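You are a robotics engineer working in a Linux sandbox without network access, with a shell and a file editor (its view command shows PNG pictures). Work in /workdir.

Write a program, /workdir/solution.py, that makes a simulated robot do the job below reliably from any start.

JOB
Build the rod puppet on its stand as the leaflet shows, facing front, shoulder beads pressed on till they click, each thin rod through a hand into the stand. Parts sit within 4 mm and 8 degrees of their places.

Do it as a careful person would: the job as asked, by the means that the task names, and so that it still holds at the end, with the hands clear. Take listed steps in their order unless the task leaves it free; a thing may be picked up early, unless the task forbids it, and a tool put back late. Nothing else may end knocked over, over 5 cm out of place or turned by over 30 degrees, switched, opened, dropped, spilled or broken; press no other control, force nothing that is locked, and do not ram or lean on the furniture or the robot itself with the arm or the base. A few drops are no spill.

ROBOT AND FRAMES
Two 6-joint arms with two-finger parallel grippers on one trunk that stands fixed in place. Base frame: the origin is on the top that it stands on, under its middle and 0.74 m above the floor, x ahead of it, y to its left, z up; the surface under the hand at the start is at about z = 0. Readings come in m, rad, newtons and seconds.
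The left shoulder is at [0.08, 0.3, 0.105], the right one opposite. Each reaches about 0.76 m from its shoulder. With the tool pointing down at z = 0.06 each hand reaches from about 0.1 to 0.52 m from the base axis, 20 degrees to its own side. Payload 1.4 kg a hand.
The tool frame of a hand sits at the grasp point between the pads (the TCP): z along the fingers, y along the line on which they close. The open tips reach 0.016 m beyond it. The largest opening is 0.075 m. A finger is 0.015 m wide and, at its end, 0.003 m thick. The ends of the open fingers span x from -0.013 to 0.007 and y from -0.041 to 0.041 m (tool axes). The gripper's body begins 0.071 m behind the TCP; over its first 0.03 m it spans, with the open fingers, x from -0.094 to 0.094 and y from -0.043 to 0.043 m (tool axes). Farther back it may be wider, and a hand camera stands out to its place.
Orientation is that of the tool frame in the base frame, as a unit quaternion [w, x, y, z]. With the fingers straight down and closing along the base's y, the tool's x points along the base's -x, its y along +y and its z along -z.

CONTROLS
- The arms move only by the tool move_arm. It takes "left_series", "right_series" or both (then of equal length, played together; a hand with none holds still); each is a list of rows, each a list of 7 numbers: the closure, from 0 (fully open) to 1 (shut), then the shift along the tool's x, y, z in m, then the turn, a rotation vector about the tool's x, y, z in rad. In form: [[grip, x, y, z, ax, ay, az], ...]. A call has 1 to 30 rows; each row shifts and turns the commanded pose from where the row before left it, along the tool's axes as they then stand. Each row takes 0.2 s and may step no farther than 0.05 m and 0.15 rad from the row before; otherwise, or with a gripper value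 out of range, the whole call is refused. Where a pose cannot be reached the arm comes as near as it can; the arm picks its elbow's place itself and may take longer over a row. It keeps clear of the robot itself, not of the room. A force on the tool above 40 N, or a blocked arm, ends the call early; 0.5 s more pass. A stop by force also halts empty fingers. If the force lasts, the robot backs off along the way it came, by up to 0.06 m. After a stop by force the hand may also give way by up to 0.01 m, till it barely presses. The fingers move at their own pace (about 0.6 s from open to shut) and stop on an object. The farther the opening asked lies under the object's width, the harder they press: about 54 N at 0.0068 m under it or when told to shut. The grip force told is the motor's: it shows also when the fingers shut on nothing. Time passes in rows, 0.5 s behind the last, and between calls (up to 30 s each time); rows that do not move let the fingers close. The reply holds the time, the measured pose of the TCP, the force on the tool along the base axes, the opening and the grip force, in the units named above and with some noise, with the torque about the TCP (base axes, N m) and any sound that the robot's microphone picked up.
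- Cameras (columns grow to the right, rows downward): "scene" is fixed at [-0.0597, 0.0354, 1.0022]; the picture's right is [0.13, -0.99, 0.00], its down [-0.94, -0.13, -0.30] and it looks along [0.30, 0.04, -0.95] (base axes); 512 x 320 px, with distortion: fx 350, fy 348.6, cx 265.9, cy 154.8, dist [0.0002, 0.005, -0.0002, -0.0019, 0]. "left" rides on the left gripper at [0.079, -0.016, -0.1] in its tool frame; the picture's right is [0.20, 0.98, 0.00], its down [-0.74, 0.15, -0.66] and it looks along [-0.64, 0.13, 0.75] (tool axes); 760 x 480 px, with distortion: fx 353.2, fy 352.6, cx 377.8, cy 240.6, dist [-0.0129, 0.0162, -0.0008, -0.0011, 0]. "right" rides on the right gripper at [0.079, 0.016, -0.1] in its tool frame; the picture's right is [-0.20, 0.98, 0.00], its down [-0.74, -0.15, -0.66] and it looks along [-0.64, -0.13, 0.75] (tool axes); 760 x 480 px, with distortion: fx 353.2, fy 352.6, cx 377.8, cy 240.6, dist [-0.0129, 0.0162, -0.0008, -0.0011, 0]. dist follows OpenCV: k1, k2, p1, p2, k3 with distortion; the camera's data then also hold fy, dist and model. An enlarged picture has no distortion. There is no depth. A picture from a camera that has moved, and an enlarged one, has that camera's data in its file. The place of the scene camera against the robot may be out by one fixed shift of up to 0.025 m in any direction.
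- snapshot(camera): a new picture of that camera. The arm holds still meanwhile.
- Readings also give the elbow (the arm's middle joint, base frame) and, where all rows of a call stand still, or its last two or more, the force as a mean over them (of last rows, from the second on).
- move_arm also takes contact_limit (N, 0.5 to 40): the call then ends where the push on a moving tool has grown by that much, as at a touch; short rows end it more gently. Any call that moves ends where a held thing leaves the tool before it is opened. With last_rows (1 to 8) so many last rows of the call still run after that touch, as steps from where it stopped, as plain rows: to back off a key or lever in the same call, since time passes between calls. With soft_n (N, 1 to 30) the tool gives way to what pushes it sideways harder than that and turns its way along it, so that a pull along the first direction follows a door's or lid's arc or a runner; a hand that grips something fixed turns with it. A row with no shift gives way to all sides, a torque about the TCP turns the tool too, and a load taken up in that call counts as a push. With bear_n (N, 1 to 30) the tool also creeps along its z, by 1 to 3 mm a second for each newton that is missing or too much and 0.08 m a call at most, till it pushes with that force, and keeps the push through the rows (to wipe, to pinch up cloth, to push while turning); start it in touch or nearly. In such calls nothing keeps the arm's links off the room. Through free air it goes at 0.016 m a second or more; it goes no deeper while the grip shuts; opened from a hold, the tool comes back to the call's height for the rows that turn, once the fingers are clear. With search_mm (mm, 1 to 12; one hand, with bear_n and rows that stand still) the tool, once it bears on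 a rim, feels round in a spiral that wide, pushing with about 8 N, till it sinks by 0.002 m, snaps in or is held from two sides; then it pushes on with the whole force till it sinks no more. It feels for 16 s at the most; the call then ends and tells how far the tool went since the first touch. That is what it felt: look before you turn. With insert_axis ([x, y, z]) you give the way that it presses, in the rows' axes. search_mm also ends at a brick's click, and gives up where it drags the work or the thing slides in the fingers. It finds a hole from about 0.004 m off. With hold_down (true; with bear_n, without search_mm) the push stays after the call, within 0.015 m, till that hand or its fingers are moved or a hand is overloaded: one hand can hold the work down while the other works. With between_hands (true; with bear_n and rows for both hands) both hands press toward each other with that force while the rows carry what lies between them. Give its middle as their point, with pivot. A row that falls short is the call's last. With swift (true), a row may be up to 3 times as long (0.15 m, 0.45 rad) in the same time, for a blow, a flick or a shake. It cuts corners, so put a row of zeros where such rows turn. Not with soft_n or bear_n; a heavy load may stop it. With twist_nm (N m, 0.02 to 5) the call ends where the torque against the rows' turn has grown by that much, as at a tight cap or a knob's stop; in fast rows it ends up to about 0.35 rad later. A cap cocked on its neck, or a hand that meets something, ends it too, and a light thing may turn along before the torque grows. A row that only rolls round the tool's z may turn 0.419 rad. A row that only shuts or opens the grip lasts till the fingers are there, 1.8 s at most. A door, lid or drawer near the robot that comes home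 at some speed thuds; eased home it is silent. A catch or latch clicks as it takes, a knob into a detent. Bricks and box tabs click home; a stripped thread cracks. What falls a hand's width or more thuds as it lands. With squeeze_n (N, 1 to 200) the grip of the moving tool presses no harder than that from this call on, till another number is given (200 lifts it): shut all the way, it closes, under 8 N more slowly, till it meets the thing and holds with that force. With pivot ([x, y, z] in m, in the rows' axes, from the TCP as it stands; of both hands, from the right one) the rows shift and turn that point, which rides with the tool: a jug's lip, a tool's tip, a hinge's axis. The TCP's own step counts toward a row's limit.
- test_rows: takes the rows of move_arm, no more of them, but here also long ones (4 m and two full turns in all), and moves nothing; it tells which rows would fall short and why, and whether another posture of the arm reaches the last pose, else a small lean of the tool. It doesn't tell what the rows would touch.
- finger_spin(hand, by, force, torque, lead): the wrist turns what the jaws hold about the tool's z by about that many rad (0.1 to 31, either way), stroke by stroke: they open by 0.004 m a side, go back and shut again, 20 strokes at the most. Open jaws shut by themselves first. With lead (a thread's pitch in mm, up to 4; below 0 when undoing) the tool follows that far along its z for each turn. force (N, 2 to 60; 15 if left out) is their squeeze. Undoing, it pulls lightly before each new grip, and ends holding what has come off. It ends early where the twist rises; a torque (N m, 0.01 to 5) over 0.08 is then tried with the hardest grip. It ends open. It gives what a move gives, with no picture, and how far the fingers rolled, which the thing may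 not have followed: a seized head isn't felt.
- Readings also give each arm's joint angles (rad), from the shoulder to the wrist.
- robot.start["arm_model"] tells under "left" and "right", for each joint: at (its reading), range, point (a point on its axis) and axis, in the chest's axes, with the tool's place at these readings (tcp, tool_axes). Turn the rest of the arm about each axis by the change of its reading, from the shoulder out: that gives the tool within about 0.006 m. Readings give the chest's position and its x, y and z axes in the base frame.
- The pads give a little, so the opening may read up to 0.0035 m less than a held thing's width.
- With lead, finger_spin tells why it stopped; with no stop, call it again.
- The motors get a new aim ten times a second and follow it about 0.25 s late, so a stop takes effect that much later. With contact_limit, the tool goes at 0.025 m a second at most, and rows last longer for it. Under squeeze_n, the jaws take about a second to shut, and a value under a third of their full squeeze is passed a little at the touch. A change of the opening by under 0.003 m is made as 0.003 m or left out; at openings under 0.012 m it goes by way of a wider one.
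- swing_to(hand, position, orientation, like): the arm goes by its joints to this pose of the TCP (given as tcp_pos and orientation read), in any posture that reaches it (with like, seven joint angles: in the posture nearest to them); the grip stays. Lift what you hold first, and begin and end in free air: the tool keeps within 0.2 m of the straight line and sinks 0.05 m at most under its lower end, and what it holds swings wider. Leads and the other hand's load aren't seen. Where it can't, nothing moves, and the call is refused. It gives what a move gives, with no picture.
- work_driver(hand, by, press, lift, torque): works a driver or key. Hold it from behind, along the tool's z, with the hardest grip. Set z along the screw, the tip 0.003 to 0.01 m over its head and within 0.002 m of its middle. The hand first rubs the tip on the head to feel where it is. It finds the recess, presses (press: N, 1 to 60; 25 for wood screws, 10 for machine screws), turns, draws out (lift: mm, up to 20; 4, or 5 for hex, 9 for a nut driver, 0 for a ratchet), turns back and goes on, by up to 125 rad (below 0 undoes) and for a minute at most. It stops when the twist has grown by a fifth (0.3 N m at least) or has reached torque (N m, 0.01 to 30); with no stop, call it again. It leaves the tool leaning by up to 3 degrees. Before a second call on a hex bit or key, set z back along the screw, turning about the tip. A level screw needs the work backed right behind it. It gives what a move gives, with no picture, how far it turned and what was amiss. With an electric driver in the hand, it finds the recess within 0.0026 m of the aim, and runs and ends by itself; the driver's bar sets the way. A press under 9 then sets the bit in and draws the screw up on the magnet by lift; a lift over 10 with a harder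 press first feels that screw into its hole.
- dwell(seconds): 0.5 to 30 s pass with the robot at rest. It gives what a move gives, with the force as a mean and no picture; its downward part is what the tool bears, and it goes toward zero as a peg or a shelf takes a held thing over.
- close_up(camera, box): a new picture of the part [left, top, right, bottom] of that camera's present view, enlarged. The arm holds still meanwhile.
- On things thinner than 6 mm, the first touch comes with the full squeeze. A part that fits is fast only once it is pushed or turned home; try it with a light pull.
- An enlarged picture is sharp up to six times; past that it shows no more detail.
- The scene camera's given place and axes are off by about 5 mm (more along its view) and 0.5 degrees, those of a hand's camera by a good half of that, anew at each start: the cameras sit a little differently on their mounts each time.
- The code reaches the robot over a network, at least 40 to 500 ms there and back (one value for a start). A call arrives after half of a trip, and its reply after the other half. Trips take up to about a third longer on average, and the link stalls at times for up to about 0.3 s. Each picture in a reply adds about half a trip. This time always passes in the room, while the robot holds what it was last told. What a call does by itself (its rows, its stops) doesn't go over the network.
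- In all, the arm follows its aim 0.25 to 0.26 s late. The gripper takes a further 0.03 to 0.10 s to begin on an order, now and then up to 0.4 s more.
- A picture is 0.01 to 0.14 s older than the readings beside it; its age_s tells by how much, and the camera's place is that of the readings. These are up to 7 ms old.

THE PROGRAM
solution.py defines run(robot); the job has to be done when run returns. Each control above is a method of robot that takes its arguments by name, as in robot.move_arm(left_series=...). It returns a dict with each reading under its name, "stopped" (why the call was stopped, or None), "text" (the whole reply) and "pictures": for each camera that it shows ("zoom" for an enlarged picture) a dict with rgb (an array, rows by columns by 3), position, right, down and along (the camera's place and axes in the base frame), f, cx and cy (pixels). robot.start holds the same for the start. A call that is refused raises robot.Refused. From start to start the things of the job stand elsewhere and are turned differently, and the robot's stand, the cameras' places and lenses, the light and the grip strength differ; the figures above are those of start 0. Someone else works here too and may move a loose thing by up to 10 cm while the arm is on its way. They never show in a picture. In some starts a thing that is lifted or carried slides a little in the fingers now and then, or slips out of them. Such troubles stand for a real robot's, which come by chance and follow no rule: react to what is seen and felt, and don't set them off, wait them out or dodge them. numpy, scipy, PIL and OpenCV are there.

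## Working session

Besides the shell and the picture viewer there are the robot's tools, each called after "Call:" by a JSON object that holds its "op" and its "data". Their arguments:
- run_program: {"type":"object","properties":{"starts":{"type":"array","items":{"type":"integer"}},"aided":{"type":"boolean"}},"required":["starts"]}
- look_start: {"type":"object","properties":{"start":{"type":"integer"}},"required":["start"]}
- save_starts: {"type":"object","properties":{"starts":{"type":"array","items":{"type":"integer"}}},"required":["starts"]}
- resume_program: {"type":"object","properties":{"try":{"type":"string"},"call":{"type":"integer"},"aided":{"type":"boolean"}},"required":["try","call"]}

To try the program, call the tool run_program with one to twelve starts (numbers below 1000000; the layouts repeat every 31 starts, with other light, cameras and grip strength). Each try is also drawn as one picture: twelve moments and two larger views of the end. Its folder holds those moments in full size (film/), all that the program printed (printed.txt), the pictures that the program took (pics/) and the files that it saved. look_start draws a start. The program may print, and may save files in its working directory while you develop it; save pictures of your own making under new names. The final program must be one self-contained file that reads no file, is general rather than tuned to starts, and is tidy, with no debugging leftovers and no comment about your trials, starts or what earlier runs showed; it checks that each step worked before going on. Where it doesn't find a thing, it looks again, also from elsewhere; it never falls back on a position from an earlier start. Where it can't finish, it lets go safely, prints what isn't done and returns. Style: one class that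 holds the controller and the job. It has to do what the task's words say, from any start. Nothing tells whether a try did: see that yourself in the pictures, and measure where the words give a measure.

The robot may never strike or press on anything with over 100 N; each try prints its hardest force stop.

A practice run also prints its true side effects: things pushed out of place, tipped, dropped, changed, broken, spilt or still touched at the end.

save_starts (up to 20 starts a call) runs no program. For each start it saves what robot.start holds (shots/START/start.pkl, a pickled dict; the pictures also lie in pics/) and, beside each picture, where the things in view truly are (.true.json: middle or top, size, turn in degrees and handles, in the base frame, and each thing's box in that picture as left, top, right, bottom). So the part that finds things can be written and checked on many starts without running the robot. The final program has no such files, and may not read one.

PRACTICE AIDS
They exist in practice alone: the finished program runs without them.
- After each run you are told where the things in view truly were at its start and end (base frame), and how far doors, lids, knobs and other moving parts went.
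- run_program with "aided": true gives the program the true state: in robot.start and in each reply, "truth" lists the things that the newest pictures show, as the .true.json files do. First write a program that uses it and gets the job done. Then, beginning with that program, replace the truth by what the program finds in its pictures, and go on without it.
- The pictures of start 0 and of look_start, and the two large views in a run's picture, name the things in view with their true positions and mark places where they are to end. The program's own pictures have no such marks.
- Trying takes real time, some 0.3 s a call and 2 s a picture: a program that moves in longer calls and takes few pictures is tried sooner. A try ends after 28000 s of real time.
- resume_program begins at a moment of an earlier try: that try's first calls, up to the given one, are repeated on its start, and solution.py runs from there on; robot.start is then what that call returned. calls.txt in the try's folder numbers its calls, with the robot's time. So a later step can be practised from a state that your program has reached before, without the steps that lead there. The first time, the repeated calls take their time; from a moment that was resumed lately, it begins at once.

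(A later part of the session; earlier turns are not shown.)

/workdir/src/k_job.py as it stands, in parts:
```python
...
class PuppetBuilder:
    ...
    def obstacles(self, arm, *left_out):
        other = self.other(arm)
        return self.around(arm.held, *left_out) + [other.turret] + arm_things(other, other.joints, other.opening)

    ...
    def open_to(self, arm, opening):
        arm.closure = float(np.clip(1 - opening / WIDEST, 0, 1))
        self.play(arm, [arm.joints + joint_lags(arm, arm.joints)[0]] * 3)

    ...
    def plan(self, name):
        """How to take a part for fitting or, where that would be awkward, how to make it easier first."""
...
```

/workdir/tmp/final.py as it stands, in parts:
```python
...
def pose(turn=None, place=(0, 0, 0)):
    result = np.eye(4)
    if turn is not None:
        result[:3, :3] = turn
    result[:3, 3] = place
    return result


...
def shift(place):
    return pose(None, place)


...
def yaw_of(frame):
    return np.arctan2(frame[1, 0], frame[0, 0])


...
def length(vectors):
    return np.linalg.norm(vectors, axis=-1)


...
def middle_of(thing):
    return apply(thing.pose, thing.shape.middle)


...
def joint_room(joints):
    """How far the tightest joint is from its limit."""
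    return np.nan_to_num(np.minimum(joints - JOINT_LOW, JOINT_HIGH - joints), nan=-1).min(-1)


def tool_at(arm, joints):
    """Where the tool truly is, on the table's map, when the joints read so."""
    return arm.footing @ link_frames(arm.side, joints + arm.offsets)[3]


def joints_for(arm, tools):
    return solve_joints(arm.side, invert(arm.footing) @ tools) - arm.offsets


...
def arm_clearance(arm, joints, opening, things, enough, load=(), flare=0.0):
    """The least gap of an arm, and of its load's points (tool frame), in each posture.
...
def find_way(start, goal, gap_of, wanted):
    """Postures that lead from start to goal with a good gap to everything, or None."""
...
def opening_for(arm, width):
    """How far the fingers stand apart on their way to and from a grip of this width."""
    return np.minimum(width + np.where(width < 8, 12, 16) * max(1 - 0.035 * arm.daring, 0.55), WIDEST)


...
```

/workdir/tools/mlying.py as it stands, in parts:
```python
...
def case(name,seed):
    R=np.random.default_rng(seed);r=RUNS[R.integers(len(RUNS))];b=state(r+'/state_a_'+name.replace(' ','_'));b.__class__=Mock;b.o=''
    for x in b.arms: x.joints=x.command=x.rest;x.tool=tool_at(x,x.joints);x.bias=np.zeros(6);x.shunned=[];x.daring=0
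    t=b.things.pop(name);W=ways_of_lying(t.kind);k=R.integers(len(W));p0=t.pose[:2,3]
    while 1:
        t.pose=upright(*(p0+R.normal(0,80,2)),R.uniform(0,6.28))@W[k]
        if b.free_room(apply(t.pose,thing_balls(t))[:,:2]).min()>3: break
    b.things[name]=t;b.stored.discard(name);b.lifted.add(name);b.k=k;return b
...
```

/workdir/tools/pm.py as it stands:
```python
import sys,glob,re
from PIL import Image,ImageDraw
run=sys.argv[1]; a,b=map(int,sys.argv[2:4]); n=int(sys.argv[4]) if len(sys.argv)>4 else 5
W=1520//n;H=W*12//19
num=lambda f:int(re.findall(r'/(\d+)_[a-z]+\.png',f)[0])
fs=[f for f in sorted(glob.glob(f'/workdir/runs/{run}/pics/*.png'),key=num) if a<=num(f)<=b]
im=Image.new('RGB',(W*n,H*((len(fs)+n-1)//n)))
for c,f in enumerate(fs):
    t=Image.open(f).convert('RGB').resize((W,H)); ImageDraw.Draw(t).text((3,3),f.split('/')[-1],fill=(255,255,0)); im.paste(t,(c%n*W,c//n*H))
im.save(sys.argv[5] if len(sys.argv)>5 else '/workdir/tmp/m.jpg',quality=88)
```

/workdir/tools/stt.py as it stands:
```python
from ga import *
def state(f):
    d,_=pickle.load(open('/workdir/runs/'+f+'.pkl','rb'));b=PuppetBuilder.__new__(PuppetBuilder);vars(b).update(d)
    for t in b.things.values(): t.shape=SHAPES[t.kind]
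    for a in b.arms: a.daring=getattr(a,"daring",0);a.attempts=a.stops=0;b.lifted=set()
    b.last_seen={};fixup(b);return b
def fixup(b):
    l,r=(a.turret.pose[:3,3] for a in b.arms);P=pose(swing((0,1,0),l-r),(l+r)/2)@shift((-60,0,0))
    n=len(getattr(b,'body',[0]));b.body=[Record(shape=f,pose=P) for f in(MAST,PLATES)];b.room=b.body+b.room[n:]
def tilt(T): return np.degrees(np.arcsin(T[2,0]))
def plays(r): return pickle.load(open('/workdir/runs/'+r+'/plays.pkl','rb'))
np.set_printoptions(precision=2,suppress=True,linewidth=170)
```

```bash
cd /workdir && for s in 2 9; do awk '/INJECT head/,0' runs/028_start$s/log.txt | grep -vE "carry|no arm can" | cut -c1-130 | head -32; echo; done; for s in 024_start4 026_start51 026_start57 027_start63 027_start87; do grep -B3 -A7 "left the tool" runs/$s/log.txt | grep -vE "carry" | cut -c1-110; echo; done
```

```text
 636 1269 INJECT head high
 638 1273 INJECT drop
 639 1274 TEXT heard: thud
 640 1276 FORGET head
 656 1286 find head False ('0.62', '(189 281 22)')
 660 1323 explore 1 [('left', True), ('left', 0)]
 660 1323 find head True ('0.59', '(189 280 21)')
 665 1359 SETBACK plan Missing the head cannot be taken where it seems to be
 665 1359 FORGET head
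 677 1359 find head False ('0.61', '(189 281 22)')
 681 1444 explore 1 [('left', True), ('left', 0)]
 681 1444 find head True ('0.58', '(189 280 21)')
 683 1471 SETBACK plan Missing the head cannot be taken where it seems to be
 683 1471 FORGET head
 695 1471 find head False ('0.61', '(189 281 22)')
 699 1519 explore 1 [('left', True), ('left', 0)]
 699 1519 find head True ('0.54', '(189 280 21)')
 701 1553 SETBACK plan Missing the head cannot be taken where it seems to be
 701 1553 FORGET head
 713 1553 find head False ('0.61', '(189 281 22)')
 717 1597 explore 1 [('left', True), ('left', 0)]
 717 1597 find head True ('0.57', '(189 280 21)')
 719 1624 SETBACK plan Missing the head cannot be taken where it seems to be
 719 1624 FORGET head
 731 1624 find head False ('0.63', '(189 281 22)')
 735 1669 explore 1 [('left', True), ('left', 0)]
 735 1669 find head True ('0.64', '(189 280 21)')
 737 1699 SETBACK plan Missing the head cannot be taken where it seems to be
 737 1699 FORGET head
 749 1699 find head False ('0.63', '(189 281 22)')
 753 1744 explore 1 [('left', True), ('left', 0)]
 753 1744 find head True ('0.54', '(189 280 21)')

 657 1088 INJECT head high
 659 1091 INJECT drop
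 660 1092 TEXT heard: thud
 661 1093 FORGET head
 680 1101 find head False ('0.27', '(403 -184 23)')
 684 1136 explore 1 [('right', True), ('right', 0)]
 684 1136 find head False ('0.15', '(549 -172 24)')
 689 1175 explore 1 [('right', True), ('right', 0)]
 689 1175 find head False ('0.10', '(609 -168 17)')
 693 1215 explore 0 [('right', True)]
 693 1215 find head False ('0.10', '(615 -206 25)')
 698 1253 explore 1 [('right', True), ('right', 0)]
 698 1253 find head False ('0.13', '(617 -234 23)')
 702 1289 explore 1 [('right', True), ('right', 0)]
 702 1289 find head False ('0.11', '(563 -188 24)')
 705 1324 explore 0 [('left', True)]
 705 1324 find head False ('0.11', '(563 -188 24)')
 709 1360 explore 1 [('left', True), ('left', 0)]
 709 1360 find head False ('0.11', '(563 -188 24)')
 713 1394 explore 1 [('left', True), ('left', 0)]
 713 1394 find head False ('0.08', '(610 -168 17)')
 716 1431 explore 0 [('right', True)]
 716 1431 find head False ('0.08', '(610 -168 17)')
 720 1473 explore 0 [('right', True)]
 720 1473 find head False ('0.08', '(610 -168 17)')
 723 1508 explore 0 [('left', True)]
 723 1508 find head False ('0.08', '(610 -168 17)')
 726 1542 explore 0 [('right', True)]
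 726 1542 find head False ('0.08', '(610 -168 17)')
 729 1579 explore 0 [('right', True)]
 729 1579 find head False ('0.06', '(606 -172 17)')
 732 1614 explore 0 [('right', True)]

 138  282   fit l skirt s83/183 d(-0.7 -0.6 0.6) r(-0.0 0.0 -0.0)
 142  286   fit l skirt s75/132 d(-0.3 0.6 0.4) r(-0.0 0.0 -0.0)
 144  290 picked op 38.3 off (-0.3 0.0 -0.4)
 147  296 STOPPED stopped in row 8 (left hand): the held thing left the tool; the commanded pose is now the me
 148  297 FORGET skirt
 167  304 find skirt True ('0.58', '(100 -583 29)')
 167  304 SETBACK plan Setback no arm can take the skirt
 168  304 SETBACK plan Setback no arm can take the skirt
 169  304 SETBACK plan Setback no arm can take the skirt
 170  304 SETBACK plan Setback no arm can take the skirt
 171  304 SETBACK plan Setback no arm can take the skirt

 544 1006   fit l head s56/260 d(0.2 0.1 0.3) r(-0.0 -0.0 0.4)
 544 1006   fit l head s57/260 d(-0.5 -0.0 1.1) r(0.0 0.0 0.5)
 546 1010 picked op 8.5 off (1.1 -0.0 0.4)
 548 1014 STOPPED stopped in row 5 (left hand): the held thing left the tool; the commanded pose is now the me
 549 1016 FORGET head
 569 1023 find head False ('0.42', '(233 151 -0)')
 574 1056 explore 1 [('right', True), ('right', 0)]
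 574 1056 find head True ('0.47', '(233 152 0)')
 577 1090 plan head left tilt -18 w10 cost 9.3 at(233 152 0) spot(233 152) 
 582 1099   fit l head s63/260 d(0.3 -0.1 0.2) r(-0.0 0.0 -0.5)
 586 1104   fit l head s59/260 d(-0.0 0.1 0.3) r(-0.0 0.0 -0.3)

 577  949   fit l head s77/172 d(-0.6 -0.3 0.4) r(-0.0 -0.0 -2.2)
 581  953   fit l head s71/185 d(-0.1 0.4 0.3) r(0.0 0.0 -0.2)
 584  957 picked op 8.6 off (0.9 0.0 0.5)
 587  963 STOPPED stopped in row 6 (left hand): the held thing left the tool; the commanded pose is now the me
 587  963 FORGET head
 609  973 find head True ('0.72', '(132 109 -0)')
 609  973 plan head left tilt -42 w10 cost 4.3 at(132 109 -0)  
 614 1000   fit l head s84/198 d(0.2 -0.8 0.3) r(0.0 0.0 -0.7)
 618 1004   fit l head s82/217 d(-0.2 0.3 0.3) r(-0.0 0.0 -0.7)
 621 1008 picked op 8.4 off (0.5 -0.0 -0.0)
 625 1013   fit l head s75/260 d(0.2 1.3 0.9) r(0.6 -0.0 1.2)

 566 1219 picked op 35.8 off (0.8 0.0 0.6)
 570 1226   fit r crown s72/232 d(0.5 0.0 0.6) r(0.5 -0.5 0.0)
 570 1226   fit r crown s72/231 d(0.9 0.1 0.9) r(0.5 -0.7 0.0)
 572 1231 STOPPED stopped in row 9 (right hand): the held thing left the tool; the commanded pose is now the m
 572 1231 TEXT heard: thud
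 572 1231 FORGET crown
 592 1239 find crown True ('0.50', '(439 -36 26)')
 592 1239 SETBACK plan Setback no arm can take the crown
 593 1239 SETBACK plan Setback no arm can take the crown
 594 1239 plan crown left tilt 84 w37 cost 18.6 at(439 -36 26) spot(206 52) 
 599 1275   fit l crown s24/215 d(0.2 5.1 -0.1) r(0.0 -0.1 -3.3)

 106  245   fit r skirt s69/185 d(0.8 1.4 1.3) r(0.0 -0.0 0.0)
 110  251   fit r skirt s67/136 d(0.4 0.2 0.6) r(0.0 -0.0 -0.0)
 112  256 picked op 37.5 off (0.6 0.0 -0.1)
 113  258 STOPPED stopped in row 5 (right hand): the held thing left the tool; the commanded pose is now the m
 115  263 FORGET skirt
 133  274 find skirt False ('0.20', '(258 -28 -0)')
 137  294 explore 1 [('left', True), ('left', 0)]
 137  294 find skirt False ('0.47', '(233 216 29)')
 141  308 explore 1 [('left', True), ('left', 0)]
 141  308 find skirt False ('0.18', '(210 207 -0)')
 144  324 explore 0 [('right', True)]
```

```bash
cd /workdir && for k in skirt head crown; do grep -h "plan $k" runs/02[2-79]_*/log.txt runs/031_*/log.txt | awk '{print $8}' | sort | uniq -c | tr '\n' ' '; echo; done; grep -h "plan skirt" runs/02[2-79]_*/log.txt runs/031_*/log.txt | awk '{print $8,$7}' | sort | uniq -c | tr '\n' ';'; for s in 024_start4 027_start87; do grep "plan skirt" runs/$s/log.txt | head -1; done; python tools/pm.py 031_start95 128 150 4; ls runs/031_start95/pics | grep png | sort -n | sed -n 55,70p | tr '\n' ' '
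```

```text
     93 w39       3 w42       5 w45 
    117 w10       5 w43 
     72 w37 
     92 w39 -59;      1 w39 59;      3 w42 -72;      2 w45 -12;      1 w45 -24;      1 w45 -48;      1 w45 59; 133  269 plan skirt left tilt -59 w39 cost 7.3 at(245 198 0)  
 101  230 plan skirt right tilt -59 w39 cost 6.3 at(205 -89 0)  
158_zoom.png 159_zoom.png 160_zoom.png 161_zoom.png 162_zoom.png 163_zoom.png 164_zoom.png 165_zoom.png 166_zoom.png 167_zoom.png 168_zoom.png 169_left.png 170_right.png 174_left.png 175_zoom.png 182_left.png 
```

View /workdir/tmp/m.jpg

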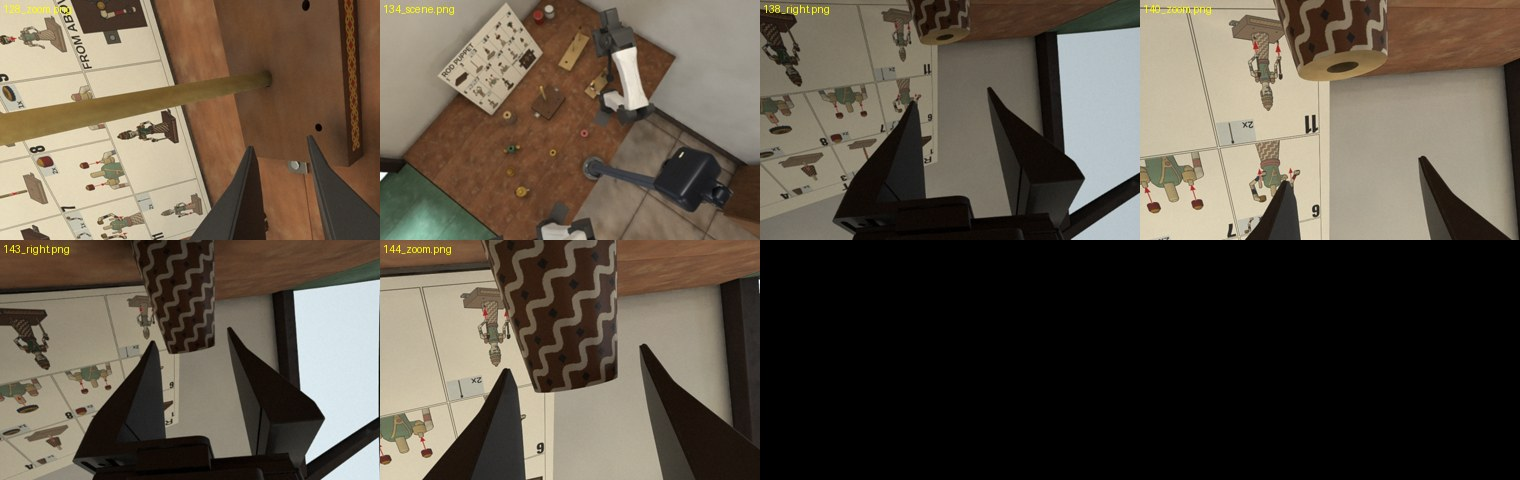

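```bash
cd /workdir/tools && cat mlying.py; sed -n 60,90p mock.py; awk 'length>130{print FILENAME":"FNR": "length}' ../src/*.py | wc -l;  awk 'length>120{print FILENAME":"FNR": "length}' ../src/*.py | wc -l
```

```text
"mock: can a part that lies near its place be fitted? mlying.py count name..."
from mock import *
RUNS=[r.split('/')[-1] for r in sorted(glob.glob('/workdir/runs/02[67]_*')) if os.path.exists(r+'/state_a_second_thin_rod.pkl')]
def case(name,seed):
    R=np.random.default_rng(seed);r=RUNS[R.integers(len(RUNS))];b=state(r+'/state_a_'+name.replace(' ','_'));b.__class__=Mock;b.o=''
    for x in b.arms: x.joints=x.command=x.rest;x.tool=tool_at(x,x.joints);x.bias=np.zeros(6);x.shunned=[];x.daring=0
    t=b.things.pop(name);W=ways_of_lying(t.kind);k=R.integers(len(W));p0=t.pose[:2,3]
    while 1:
        t.pose=upright(*(p0+R.normal(0,80,2)),R.uniform(0,6.28))@W[k]
        if b.free_room(apply(t.pose,thing_balls(t))[:,:2]).min()>3: break
    b.things[name]=t;b.stored.discard(name);b.lifted.add(name);b.k=k;return b
if __name__=='__main__':
  for name in sys.argv[2:]:
    for seed in range(int(sys.argv[1])):
        b=case(name,seed);t0=time.time();m=middle_of(b.things[name]);d=[round(length(m[:2]-x.turret.pose[:2,3])) for x in b.arms]
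        try: b.persist(b.add_part,name);r='ok'
        except (Setback,SystemError) as e: r='FAIL'
        print(name,seed,b.k,d,'%ds'%(time.time()-t0),r,b.o.replace('[no arm can take '+name[:6]+']','-')[:110],flush=True)
    try: b.build()
    except (Setback,SystemError) as e: r='FAIL '+str(e)
    print(seed,b.layout,'%.0fs'%(time.time()-t0),r,'|'.join(x for x in b.o.split('|') if '[' in x or 'vague' in x)[:600],flush=True)
if __name__=='__main__':
    for seed in (range(*map(int,sys.argv[1].split('-'))) if '-' in sys.argv[1] else map(int,sys.argv[1:])): go(make(seed),seed)
15
68
```

```bash
cd /workdir/tools && export OPENBLAS_NUM_THREADS=1; (timeout 560 python mlying.py 25 skirt crown > ../tmp/ly1.txt 2>&1 &); timeout 560 python mlying.py 25 head torso > ../tmp/ly2.txt 2>&1; sleep 5; cat ../tmp/ly1.txt ../tmp/ly2.txt | awk '{n[$1]++; if($0~/FAIL/) f[$1]++} END{for(k in n) print k,n[k],f[k]+0}'; grep -h FAIL ../tmp/ly?.txt | cut -c1-130
```

```text
crown 18 0
skirt 25 0
head 8 1
head 0 2 [305, 419] 476s FAIL  - - - - r-84:20M [right arm finds no cle] r-84:28M [right arm finds no cle] r-84:31M [right arm fin
```

```bash
cd /workdir/tools && export OPENBLAS_NUM_THREADS=1; cat ../tmp/ly2.txt; grep crown ../tmp/ly1.txt | cut -c1-110; cat > /tmp/h0.py <<'P'
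from mlying import *
b=case('head',0)
for a in b.arms: a.daring=16
p=b.plan('head');arm=p.arm;t=b.things['head']
print(middle_of(t),t.pose[:3,2],{n:(middle_of(o)-middle_of(t)).round() for n,o in b.things.items() if length((middle_of(o)-middle_of(t))[:2])<200})
print(b.things['stand'].pose[:3,3],np.degrees(yaw_of(b.things['stand'].pose)))
arm.width=p.grip.width;b.open_to(arm,opening_for(arm,arm.width))
q=joints_for(arm,shift(40*UP)@p.start@p.grip.tool);print(q,arm.joints,joint_room(q));print(tool_at(arm,q))
O=b.obstacles(arm)
for o in O:
    g=arm_clearance(arm,q[None],arm.opening,[o],60)
    if g<30: print(getattr(o,'kind',None),o.pose[:3,3],g)
print(arm_clearance(arm,q[None],arm.opening,[],60))
for gap in (28,13,5):
    t0=time.time();w=find_way(arm.joints,q,lambda j,e:arm_clearance(arm,j,arm.opening,O,e),gap);print(gap,w and len(w),time.time()-t0)
P
PYTHONPATH=. timeout 500 python /tmp/h0.py
```

```text
head 0 2 [305, 419] 476s FAIL  - - - - r-84:20M [right arm finds no cle] r-84:28M [right arm finds no cle] r-84:31M [right arm finds no cle]
head 1 2 [451, 730] 8s ok  l-60:6
head 2 1 [197, 486] 9s ok  l48:10M l-48:4
head 3 0 [189, 503] 28s ok  - l48:18M l-48:5
head 4 3 [398, 839] 7s ok  l48:10M l-42:5
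head 5 3 [237, 535] 6s ok  l-84:16
head 6 2 [487, 641] 12s ok  r48:14M l-60:5
head 7 2 [367, 579] 6s ok  l48:10M r-48:4
crown 0 0 [376, 229] 19s ok  - - - l-84:29M r-84:8
crown 1 0 [354, 663] 4s ok  l-48:19M l-84:9
crown 2 0 [460, 881] 5s ok  l-48:21M l-84:9
crown 3 0 [349, 874] 7s ok  l72:10
crown 4 0 [258, 759] 5s ok  l-66:17M l-84:8
crown 5 0 [225, 441] 4s ok  l84:17M l-84:9
crown 6 0 [355, 737] 3s ok  l72:9
crown 7 0 [349, 283] 11s ok  l84:15M r72:8
crown 8 0 [195, 500] 4s ok  l-84:10
crown 9 0 [256, 755] 3s ok  l72:8
crown 10 0 [236, 510] 4s ok  l-84:10
crown 11 0 [142, 659] 3s ok  l-84:11
crown 12 0 [527, 760] 9s ok  - l48:21M r72:8
crown 13 0 [438, 369] 19s ok  l84:16M r-84:8
crown 14 0 [384, 713] 7s ok  l-66:18M l-84:8
crown 15 0 [449, 214] 5s ok  r-66:19M r-84:8
crown 16 0 [412, 856] 6s ok  l-84:10
crown 17 0 [284, 614] 7s ok  l72:9Traceback (most recent call last):
  File "/tmp/h0.py", line 1, in <module>
    from mlying import *
  File "/workdir/tools/mlying.py", line 2, in <module>
    from mock import *
  File "/workdir/tools/mock.py", line 2, in <module>
    from stt import *
  File "/workdir/tools/stt.py", line 1, in <module>
    from ga import *
  File "/workdir/tools/ga.py", line 3, in <module>
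    G=load_src([os.path.basename(f)[:-3] for f in sorted(glob.glob('/workdir/src/*.py'))]);globals().update({k:v for k,v in G.items() if k[:2]!='__'})
  File "/workdir/tools/ds.py", line 6, in load_src
    exec(compile('\n\n'.join(open(f'/workdir/src/{n}.py').read() for n in names),'src','exec'),g);return g
    ~~~~^^^^^^^^^^^^^^^^^^^^^^^^^^^^^^^^^^^^^^^^^^^^^^^^^^^^^^^^^^^^^^^^^^^^^^^^^^^^^^^^^^^^^^^^^
  File "src", line 7, in <module>
ModuleNotFoundError: No module named 'cv2'
```

```bash
cd /workdir/tools && export OPENBLAS_NUM_THREADS=1; cp /tmp/h0.py h0.py; timeout 500 python h0.py
```

```text
[-122.82   54.94   20.64] [-0.62  0.79 -0.05] {'head': array([0., 0., 0.])}
[ 288.32 -204.58    0.21] -144.15974673751833
[ 2.25  0.88  0.82  1.32 -0.48 -0.03] [-1.1  -0.6   1.75  1.45  0.    0.  ] 0.2140609421390569
[[   0.66   -0.68    0.31 -147.  ]
 [  -0.75   -0.58    0.32   81.7 ]
 [  -0.04   -0.44   -0.9    67.79]
 [   0.      0.      0.      1.  ]]
None [ 16.17 -12.96  -1.32] [9.14]
head [-99.46  27.63  23.52] [11.02]
[48.22]
28 None 8.536739587783813
13 None 8.227848768234253
5 None 8.018795490264893
```

```bash
cd /workdir && awk 'length>125{print FILENAME":"FNR":"$0}' src/*.py | sed 's/^src\///'; sed -n 60,282p src/a_geometry.py; cat src/d_table.py
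```

```text
b_parts.py:40:            lathe([(12.0, 0, GREEN), (11.9, 9.8, GREEN), (14.4, 30.1, GREEN), (14.3, 42.8, GREEN), (10.5, 49.9)], (0, 3.8 * side, 0))
b_parts.py:62:    "leaflet": shape([], [block([(x, y, z) for x, z in ((0, 0), (-186, 266), (-194, 266), (-194, 0)) for y in (-210, 210)], NOTHING)]),
b_parts.py:66:        [c for x, y, z in POSTS.values() for c in lathe([(7.5, 15, WOOD), (7.5, z, WOOD), (2.4, z, WOOD), (2.4, 84, WOOD), (0, 84)], (x, y, 0))],
b_parts.py:69:    "thin rod": shape(lathe([(0, 0, WOOD), (1.5, 0, WOOD), (2.5, 2, WOOD), (2.5, 110, BROWN), (6.0, 112.5, BROWN), (6.0, 124.2, BROWN),
b_parts.py:71:    "skirt": shape(lathe([(6.3, 0, WOOD), (28.4, 0, BATIK), (23.3, 39, BATIK), (17.6, 78, WOOD), (6.3, 78, BORE), (6.3, 0)])),
b_parts.py:94:                          (16.2, 22.1, RED), (14.6, 24.5, GOLD), (8.9, 32.1, GOLD), (4.1, 36.0, GOLD), (5.7, 38.0, GOLD), (2.0, 42, GOLD), (0, 42)])),
d_table.py:36:    level, valid = (cv2.warpPerspective(image, warp, tuple(size[::-1].tolist()), flags=cv2.WARP_INVERSE_MAP | cv2.INTER_LINEAR)
d_table.py:39:    fine, coarse = (cv2.GaussianBlur(level * valid, (0, 0), s) / (cv2.GaussianBlur(valid, (0, 0), s) + 1e-6) for s in (0.8, 5))
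d_table.py:57:    cells = np.unique((on_level(view, pixel_grid(view, 36 if reach > 10 else 22)).reshape(-1, 3)[:, :2] - MAP_LOW) // 14, axis=0)
d_table.py:60:    cells = cells[np.all((cells >= np.maximum(seen.low, wide)) & (cells < np.minimum(seen.low + whole.shape, MAP_SIZE - wide)), 1)]
e_finding.py:30:    lines = unit(np.c_[np.indices((2 * half + 1,) * 2).reshape(2, -1).T * cell - half * cell, np.zeros((2 * half + 1) ** 2)] - eye)
e_finding.py:37:            layers.append((level_map(views, grid, WHITE if colour == BATIK else colour, eye[2] - np.median(depth[patch > 0])),
e_finding.py:72:    return inside(view, pixel, 12) * sample(view.unhidden, pixel[None, None] / 8)[0, 0] * view.f / length(point - view.pose[:3, 3])
f_arm.py:100:        (s.joints, invert(s.pose), np.linalg.cholesky(np.linalg.inv(s.doubt + doubt_of(0.4, 0.12))).T) for s in arm.sightings)))
g_planning.py:13:    + beads_along((-44, 0, -115), (-44, 0, -185), 36, 3) + [(-84, 0, -102, 20)] + beads_along((0, 0, -124), (64, 0, -118), 15, 4))]
h_choosing.py:70:            tool, cost = tool_holding(way.at, closing + half, tilt) @ shift(-back * UP), way.cost + back + (tilt / way.tilt) ** 2
h_choosing.py:71:            if (gap_to_shape(SHAPES[kind], apply(tool, balls[:, :3])) - np.where(balls[:, 2] > -60, balls[:, 3], margins)).min() > 0.2:
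h_choosing.py:92:    costs = np.where(room > max(0.07 - 0.004 * arm.daring, 0.015), 0.25 / np.clip(room, 0.03, 0.5) + (far / 450) ** 2, np.inf)
h_choosing.py:96:    demands = [(postures, (), 0.04, np.inf) for postures in joints] + [(joints[0], sight, 0.04, 4), (joints[0], sight, 0.12, 1.5)]
h_choosing.py:100:            costs[some] += np.where(arm_clearance(arm, postures[some], openings[some], things, 2, load, flare) > 0.7, 0, price)
k_job.py:5:                     (-0.2, -0.5, 1.7, 1.4, 0.3, -1.8), (-0.1, -0.5, 1.7, 1.4, -0.3, -1.9), (-0.4, -0.3, 1.5, 1.4, -0.4, -1.7),
k_job.py:346:        others += [Record(shape=PLUG, pose=arm.held.pose) for arm in self.arms if arm.held and foot_radius(arm.held.kind) > 10]
k_job.py:367:                       for joints in viewpoints(arm, point, self.obstacles(arm) + list(also), 0.7, self.chance)[:120:2 * len(scouts)]]
k_job.py:559:        turns = [0] if step.kind in ROUND else np.arange(-45 + stride, 106 - stride, stride) if name in POSTS else np.arange(-180, 180, stride)
k_job.py:626:        best = [m for standing in (True, False) for m in [m for m in np.argsort(rest) if is_upright(spots[m]) == standing][:24]]
k_job.py:637:        """Plans to turn a part on its seat, by a bead if it bears one, as far as pays given the onward costs of its poses."""
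k_job.py:689:        """Sees with the hand's own camera, unless others hide it, exactly where a thing is that has a spot below the hand."""
k_job.py:824:        strokes = self.table_strokes(arm, thing, self.slot_of(name) @ SPINS if name in HOLDER_OF else self.free_spots(name), grips)
k_job.py:825:        options = [Record(cost=cost, spot=spot) for cost, spot in zip((strokes.costs + grips.cost).flat, strokes.poses.reshape(-1, 4, 4))]
k_job.py:1010:            views = self.observe([(part, point, 0.8 * reach) for part in (thing, self.things[step.above])], reach, wanted, self.arms)
k_job.py:1016:                trial = self.try_fitted(name, views, seat @ shift(height * UP), doubt_of((0.7, 0.7, 2), (1 + slim, 1 + slim, 10)))
k_job.py:1131:            if not any([self.persist(self.add_part, name) for name in ("first thin rod", "second thin rod", "head", "crown")]):
    """A pose as its shift and its rotation vector."""
    return np.r_[frame[:3, 3], Rotation.from_matrix(frame[:3, :3]).as_rotvec()]


def from_step(step):
    return pose(rotation(step[3:]), step[:3])


def length(vectors):
    return np.linalg.norm(vectors, axis=-1)


def unit(vectors):
    vectors = np.asarray(vectors, float)
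    return vectors / np.maximum(length(vectors), 1e-12)[..., None]


def swing(start, end):
    """The least rotation that takes one direction to another."""
    axis = np.cross(unit(start), unit(end))
    return rotation(unit(axis) * np.arctan2(length(axis), unit(start) @ unit(end)))


def project(view, points):
    local = (np.asarray(points, float) - view.pose[:3, 3]) @ view.pose[:3, :3]
    return view.f * local[..., :2] / np.maximum(local[..., 2:], 1.0) + view.centre


def sight_lines(view, pixels):
    flat = (np.asarray(pixels, float) - view.centre) / view.f
    return unit(np.concatenate([flat, np.ones_like(flat[..., :1])], -1)) @ view.pose[:3, :3].T


def on_level(view, pixels, height=0.0):
    """Where the pixels' lines of sight meet a level plane."""
    lines = sight_lines(view, pixels)
    return view.pose[:3, 3] + lines * (height - view.pose[2, 3]) / np.minimum(lines[..., 2:], -1e-3)


def inside(view, pixels, border=2):
    return np.all((pixels >= border) & (pixels <= np.array(view.size) - 1 - border), -1)


def sample(image, pixels):
    return cv2.remap(image, np.ascontiguousarray(pixels, np.float32), None, cv2.INTER_LINEAR,
                     borderMode=cv2.BORDER_REPLICATE)


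def pinhole(picture):
    """A picture of the robot's as a view without distortion."""
    rgb, f = picture["rgb"], picture["f"]
    centre = np.array([picture["cx"], picture["cy"]])
    if "dist" in picture:
        lens = np.array([[f, 0, centre[0]], [0, picture["fy"], centre[1]], [0, 0, 1]])
        ideal = np.array([[f, 0, centre[0]], [0, f, centre[1]], [0, 0, 1]])
        warp = cv2.initUndistortRectifyMap(lens, np.array(picture["dist"], float), None, ideal,
                                           rgb.shape[1::-1], cv2.CV_32FC1)
        rgb = cv2.remap(rgb, *warp, cv2.INTER_CUBIC, borderMode=cv2.BORDER_REPLICATE)
    axes = Rotation.from_matrix(np.c_[picture["right"], picture["down"], picture["along"]]).as_matrix()
    return Record(rgb=cv2.GaussianBlur(rgb, (0, 0), 0.6), f=f, centre=centre, size=rgb.shape[1::-1],
                  pose=pose(axes, 1000 * np.asarray(picture["position"])))


# ---------------------------------------------------------------- shapes

TABLE, WOOD, GOLD, RED, GREEN, BLUE, WHITE, BLACK, BROWN, BATIK, GREY, BORE = range(12)
NOTHING = -1


def lathe(profile, at=(0, 0, 0), axis=UP):
    """A turned surface as cones. Profile rows: radius, height, colour up to the next row."""
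    axis, cones = unit(axis), []
    for (r0, h0, colour), (r1, h1, *_) in zip(profile, profile[1:]):
        if h1 < h0:
            r0, h0, r1, h1 = r1, h1, r0, h0
        cones.append([*(np.array(at) + h0 * axis), *axis, max(h1 - h0, 0.01), r0, r1, colour])
    return cones


def disc(radius, at, colour):
    return lathe([(radius, 0.02, colour), (0, 0.02)], at)


def limb(start, end, r0, r1, bands):
    """A tapering stick. Bands: how far along it each colour begins."""
    axis = np.subtract(end, start)
    rows = [(r0 + far / length(axis) * (r1 - r0), far, colour) for far, colour in [*bands, (length(axis), None)]]
    return lathe(rows, start, axis)


def ball(at, radius, colour):
    angles = np.linspace(0, np.pi, 7)
    return lathe([(radius * np.sin(a), -radius * np.cos(a), colour) for a in angles], at)


def block(corners, colour):
    """A convex solid, with its faces' planes and its edges."""
    corners = np.array(corners, float)
    hull = ConvexHull(corners)
    edges = [np.intersect1d(hull.simplices[i], hull.simplices[j])
             for i, neighbours in enumerate(hull.neighbors) for j in neighbours
             if j > i and hull.equations[i, :3] @ hull.equations[j, :3] < 0.999]
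    return Record(corners=corners, planes=np.unique(hull.equations.round(5), axis=0),
                  edges=corners[np.array(edges)], colour=colour)


def box(xs, ys, zs, colour):
    return block(list(itertools.product(xs, ys, zs)), colour)


def shape(cones=(), blocks=()):
    cones = np.array(cones, float).reshape(-1, 10)
    base, axis, height, r0, r1 = cones[:, :3], cones[:, 3:6], cones[:, 6], cones[:, 7], cones[:, 8]
    rims = np.unique(np.r_[np.c_[base, axis, r0], np.c_[base + axis * height[:, None], axis, r1]].round(3), axis=0)
    points = np.concatenate([rims[:, :3], *(b.corners for b in blocks)])
    radii = np.r_[rims[:, 6], np.zeros(len(points) - len(rims))]
    middle = (points.min(0) + points.max(0)) / 2
    return Record(base=base, axis=axis, height=height, r0=r0, slope=(r1 - r0) / height,
                  colour=cones[:, 9].astype(int), rims=rims[rims[:, 6] > 0.5], blocks=list(blocks),
                  middle=middle, radius=(length(points - middle) + radii).max())


def hit_shape(form, eye, lines):
    """Depth and colour at which lines from one eye first meet a shape, all in its own frame."""
    depth, colour = np.full(len(lines), np.inf), np.full(len(lines), NOTHING)
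    if len(form.base):
        offset = eye - form.base
        level, climb = (offset * form.axis).sum(1), lines @ form.axis.T
        radius = form.r0 + form.slope * level
        a = 1 - climb ** 2 * (1 + form.slope ** 2)
        b = lines @ offset.T - climb * (level + form.slope * radius)
        c = (offset ** 2).sum(1) - level ** 2 - radius ** 2
        with np.errstate(invalid="ignore", divide="ignore"):
            root = np.sqrt(b * b - a * c)
            depths = np.stack([(-b - root) / a, (-b + root) / a])
            along = level + depths * climb
            depths = np.where((depths > 0) & (along >= 0) & (along <= form.height), depths, np.inf).min(0)
        depth = depths.min(1)
        colour = np.where(np.isfinite(depth), form.colour[depths.argmin(1)], NOTHING)
    for solid in form.blocks:
        rate = lines @ solid.planes[:, :3].T + 1e-12
        crossing = -(solid.planes[:, :3] @ eye + solid.planes[:, 3]) / rate
        enter, leave = np.where(rate < 0, crossing, -np.inf).max(1), np.where(rate > 0, crossing, np.inf).min(1)
        hit = (enter > 0) & (enter < leave) & (enter < depth)
        depth[hit], colour[hit] = enter[hit], solid.colour
    return depth, colour


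def hit_things(things, eye, lines):
    """Depth, colour and index of the thing that each line from the eye meets first."""
    depth = np.full(len(lines), np.inf)
    colour, index = np.full(len(lines), NOTHING), np.full(len(lines), -1)
    for k, thing in enumerate(things):
        towards = apply(thing.pose, thing.shape.middle) - eye
        near = np.flatnonzero(towards @ towards - np.maximum(lines @ towards, 0) ** 2 < thing.shape.radius ** 2)
        if len(near):
            found, paint = hit_shape(thing.shape, apply(invert(thing.pose), eye), lines[near] @ thing.pose[:3, :3])
            first = found < depth[near]
            depth[near[first]], colour[near[first]], index[near[first]] = found[first], paint[first], k
    return depth, colour, index


def gap_to_shape(form, points):
    """Distance from points in a shape's frame to the shape, its cones taken as solid."""
    gap = np.full(len(points), np.inf)
    if len(form.base):
        level = points @ form.axis.T - (form.base * form.axis).sum(1)
        square = (points ** 2).sum(1)[:, None] - 2 * points @ form.base.T + (form.base ** 2).sum(1)
        radial = np.sqrt(np.maximum(square - level ** 2, 0))
        within = np.clip(level, 0, form.height)
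        capped = np.hypot(np.maximum(radial - form.r0 - form.slope * within, 0), level - within)
        foot = np.clip((level + form.slope * (radial - form.r0)) / (1 + form.slope ** 2), 0, form.height)
        gap = np.minimum(capped, np.hypot(radial - form.r0 - form.slope * foot, level - foot)).min(1)
    for solid in form.blocks:
        gap = np.minimum(gap, (points @ solid.planes[:, :3].T + solid.planes[:, 3]).max(1))
    return gap


def line_points(form, eye, spacing):
    """Points and tangents along the rims, edges and side outlines of a shape, in its own frame."""
    points, tangents = [], []
    for rim in form.rims:
        across = swing(UP, rim[3:6])[:, :2].T
        angles = np.linspace(0, 2 * np.pi, int(np.clip(2 * np.pi * rim[6] / spacing, 12, 72)), endpoint=False)
        points.append(rim[:3] + rim[6] * np.c_[np.cos(angles), np.sin(angles)] @ across)
        tangents.append(np.c_[-np.sin(angles), np.cos(angles)] @ across)
    straight = [edge for solid in form.blocks for edge in solid.edges]
    creases = len(straight)
    for base, axis, height, r0, slope in zip(form.base, form.axis, form.height, form.r0, form.slope):
        level = (eye - base) @ axis
        out = eye - base - level * axis
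        cosine = (r0 + slope * level) / max(length(out), 1e-6)
        if abs(cosine) < 1 and height > 0.3 * spacing:
            ahead, aside = unit(out), np.cross(axis, unit(out))
            for sine in np.sqrt(1 - cosine ** 2) * np.array([-1, 1]):
                spoke = cosine * ahead + sine * aside
                straight.append((base + r0 * spoke, base + height * axis + (r0 + slope * height) * spoke))
    sharp = [np.zeros(len(p), bool) for p in points]
    for k, (start, end) in enumerate(straight):
        count = int(np.clip(round(length(end - start) / spacing), 1, 40))
        points.append(start + np.outer((np.arange(count) + 0.5) / count, end - start))
        tangents.append(np.tile(unit(end - start), (count, 1)))
        sharp.append(np.full(count, k < creases))
    return np.concatenate(points), np.concatenate(tangents), np.concatenate(sharp)


def visible_edges(thing, view, others):
    """The edges of a thing that a view should show: points, normals and the colours on their two sides."""
    eye = view.pose[:3, 3]
    spacing = max(1.2, 2.5 * length(apply(thing.pose, thing.shape.middle) - eye) / view.f)
    points, tangents, sharp = line_points(thing.shape, apply(invert(thing.pose), eye), spacing)
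    points, tangents = apply(thing.pose, points), tangents @ thing.pose[:3, :3].T
    shown = inside(view, project(view, points), 4)
    points, tangents, sharp = points[shown], tangents[shown], sharp[shown]
    normals = unit(np.cross(points - eye, tangents))
    lines = unit(np.r_[points - 0.03 * normals, points + 0.03 * normals] - eye)
    depth, colour, index = (a.reshape(2, -1) for a in hit_things([thing, *others], eye, lines))
    behind = np.minimum(depth - length(points - eye), 1e3)
    own = ((index == 0) & (behind < 3)).any(0)
    open_to_view = (behind > np.where(index == 0, -3, -0.3)).all(0)
    marked = (colour[0] != colour[1]) | (np.abs(behind[0] - behind[1]) > 6) | (sharp & (np.abs(behind) < 0.3).all(0))
    keep = own & open_to_view & marked
    return Record(points=points[keep], normals=normals[keep], colours=colour[:, keep])
# ---------------------------------------------------------------- the table's grain as a map

MAP_LOW, MAP_SIZE = np.array([-250, -850]), np.array([1150, 1700])


def table_colour(views):
    """The logarithm of the table's colour in one camera: the commonest reddish brown that it sees."""
    pixels = np.concatenate([view.rgb[::6, ::6].reshape(-1, 3) for view in views]).astype(float) + 8
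    redness = np.log(pixels[:, 0] / pixels[:, 1])
    reddish = np.percentile(redness, 92)
    return np.log(np.median(pixels[np.abs(redness - reddish + 0.04) < 0.09], 0)).astype(np.float32)


def pixel_grid(view, step):
    return np.stack(np.meshgrid(*(np.arange(step / 2 - 0.5, size, step) for size in view.size)), -1)


def likeness(view, pixels, colour):
    return LIKENESS[colour, tone_cells(tones(view, pixels))]


def table_grain(view, steepness):
    """The grain of the bare table in a view, seen from straight above at one cell to the mm, and where it is valid."""
    grid = pixel_grid(view, 4)
    tone, lines = tones(view, grid), sight_lines(view, grid)
    bare = (np.abs(tone[..., :2]) < 0.14).all(-1) & (np.abs(tone[..., 2] + 0.3) < 0.9) & (lines[..., 2] < -steepness)
    bare = ndimage.median_filter(bare, 3)
    if bare.sum() < 50:
        return None
    cells = np.clip(on_level(view, grid[bare])[:, :2] - MAP_LOW, 0, MAP_SIZE).astype(int)
    low, size = cells.min(0), np.ptp(cells, axis=0)
    if size.min() < 40:
        return None
    lens = np.array([[view.f, 0, view.centre[0]], [0, view.f, view.centre[1]], [0, 0, 1]])
    warp = lens @ invert(view.pose)[:3] @ np.c_[[0, 1, 0, 0], [1, 0, 0, 0], [*(low + MAP_LOW), 0, 1]]
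    level, valid = (cv2.warpPerspective(image, warp, tuple(size[::-1].tolist()), flags=cv2.WARP_INVERSE_MAP | cv2.INTER_LINEAR)
                    for image in (np.log(view.rgb[..., 1] + np.float32(8)), cv2.resize(bare.astype(np.float32), view.size)))
    valid = (valid > 0.8).astype(np.float32)
    fine, coarse = (cv2.GaussianBlur(level * valid, (0, 0), s) / (cv2.GaussianBlur(valid, (0, 0), s) + 1e-6) for s in (0.8, 5))
    return Record(grain=np.clip(fine - coarse, -0.08, 0.08) * valid, valid=valid > 0, low=low,
                  window=tuple(slice(a, a + n) for a, n in zip(low, size)))


def extend_map(chart, view, steepness):
    seen = table_grain(view, steepness)
    if seen:
        np.copyto(chart[seen.window], seen.grain, where=chart[seen.window] == 0)


def match_grain(view, chart, reach, half=16):
    """Pixels of the view and the places on the map whose grain they show."""
    seen, pixels, places = table_grain(view, 0.36), [], []
    if not seen:
        return np.zeros((0, 2)), np.zeros((0, 3))
    whole = cv2.blur((seen.valid & (chart[seen.window] != 0)).astype(np.float32), (2 * half + 1,) * 2,
                     borderType=cv2.BORDER_CONSTANT) > 0.98
    cells = np.unique((on_level(view, pixel_grid(view, 36 if reach > 10 else 22)).reshape(-1, 3)[:, :2] - MAP_LOW) // 14, axis=0)
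    cells = 14 * cells.astype(int)
    wide = half + reach
    cells = cells[np.all((cells >= np.maximum(seen.low, wide)) & (cells < np.minimum(seen.low + whole.shape, MAP_SIZE - wide)), 1)]
    for cell in cells[whole[tuple((cells - seen.low).T)]]:
        (i, j), (k, m) = cell, cell - seen.low
        scores = cv2.matchTemplate(chart[i - wide:i + wide + 1, j - wide:j + wide + 1],
                                   seen.grain[k - half:k + half + 1, m - half:m + half + 1], cv2.TM_CCOEFF_NORMED)
        a, b = np.unravel_index(scores.argmax(), scores.shape)
        top = scores[max(a - 1, 0):a + 2, max(b - 1, 0):b + 2]
        if top.shape != (3, 3) or top[1, 1] < 0.55:
            continue
        mixed = (top[0, 2] + top[2, 0] - top[0, 0] - top[2, 2]) / 4
        bend = np.array([[2 * top[1, 1] - top[0, 1] - top[2, 1], mixed], [mixed, 2 * top[1, 1] - top[1, 0] - top[1, 2]]])
        if np.linalg.eigvalsh(bend)[0] > 0.01:
            between = np.linalg.solve(bend, [top[2, 1] - top[0, 1], top[1, 2] - top[1, 0]]) / 2
            pixels.append(project(view, [*(cell + MAP_LOW), 0]))
            places.append([*(cell + MAP_LOW + (a, b) - reach + between), 0])
    return np.reshape(pixels, (-1, 2)), np.reshape(places, (-1, 3))


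def solve_view(view, prior, spread):
    """Sets a view's pose, and its doubt, from its matches with the map. Gives the matches' errors in pixels."""
    def errors(step):
        view.pose = prior @ from_step(step)
        return (project(view, view.places) - view.pixels).ravel()

    step, belief = to_step(invert(prior) @ view.pose), np.linalg.inv(doubt_of(spread, 0.3 * spread))
    for width in (8, 3, 1.2, 0.7, 0.7):
        gaps = errors(step)
        slopes = np.array([errors(step + 1e-5 * unit_step) - gaps for unit_step in np.eye(6)]) / 1e-5
        weighted = slopes * np.repeat(1 / (1 + (length(gaps.reshape(-1, 2)) / width) ** 2) ** 2, 2) / 0.4 ** 2
        view.doubt = np.linalg.inv(belief + weighted @ slopes.T)
        step = step - view.doubt @ (belief @ step + weighted @ gaps)
    return errors(step).reshape(-1, 2)


def locate_view(view, chart, reaches):
    """Corrects the pose of a hand camera's view by the table's grain. Tells whether that worked."""
    prior = view.pose
    for reach in reaches:
        view.pixels, view.places = match_grain(view, chart, reach)
        if len(view.pixels) >= 8:
            flat = on_level(view, view.pixels)[:, :2]
            agreed = cv2.findHomography(flat, view.places[:, :2], cv2.RANSAC, 0.7 + reach / 25)[1][:, 0] > 0
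            view.pixels, view.places = view.pixels[agreed], view.places[agreed]
        if len(view.pixels) >= 8 and reach > 10:
            start = view.pose
            def errors(step):
                view.pose = start @ from_step(step)
                return np.r_[(project(view, view.places) - view.pixels).ravel(), step[:3] / 10]
            errors(least_squares(errors, np.zeros(6)).x)
        if len(view.pixels) < 8 or (length(solve_view(view, prior, reaches[0] / 5)) < 0.8 + reach / 25).sum() < 8:
            view.pose = prior
            return False
    return True
```

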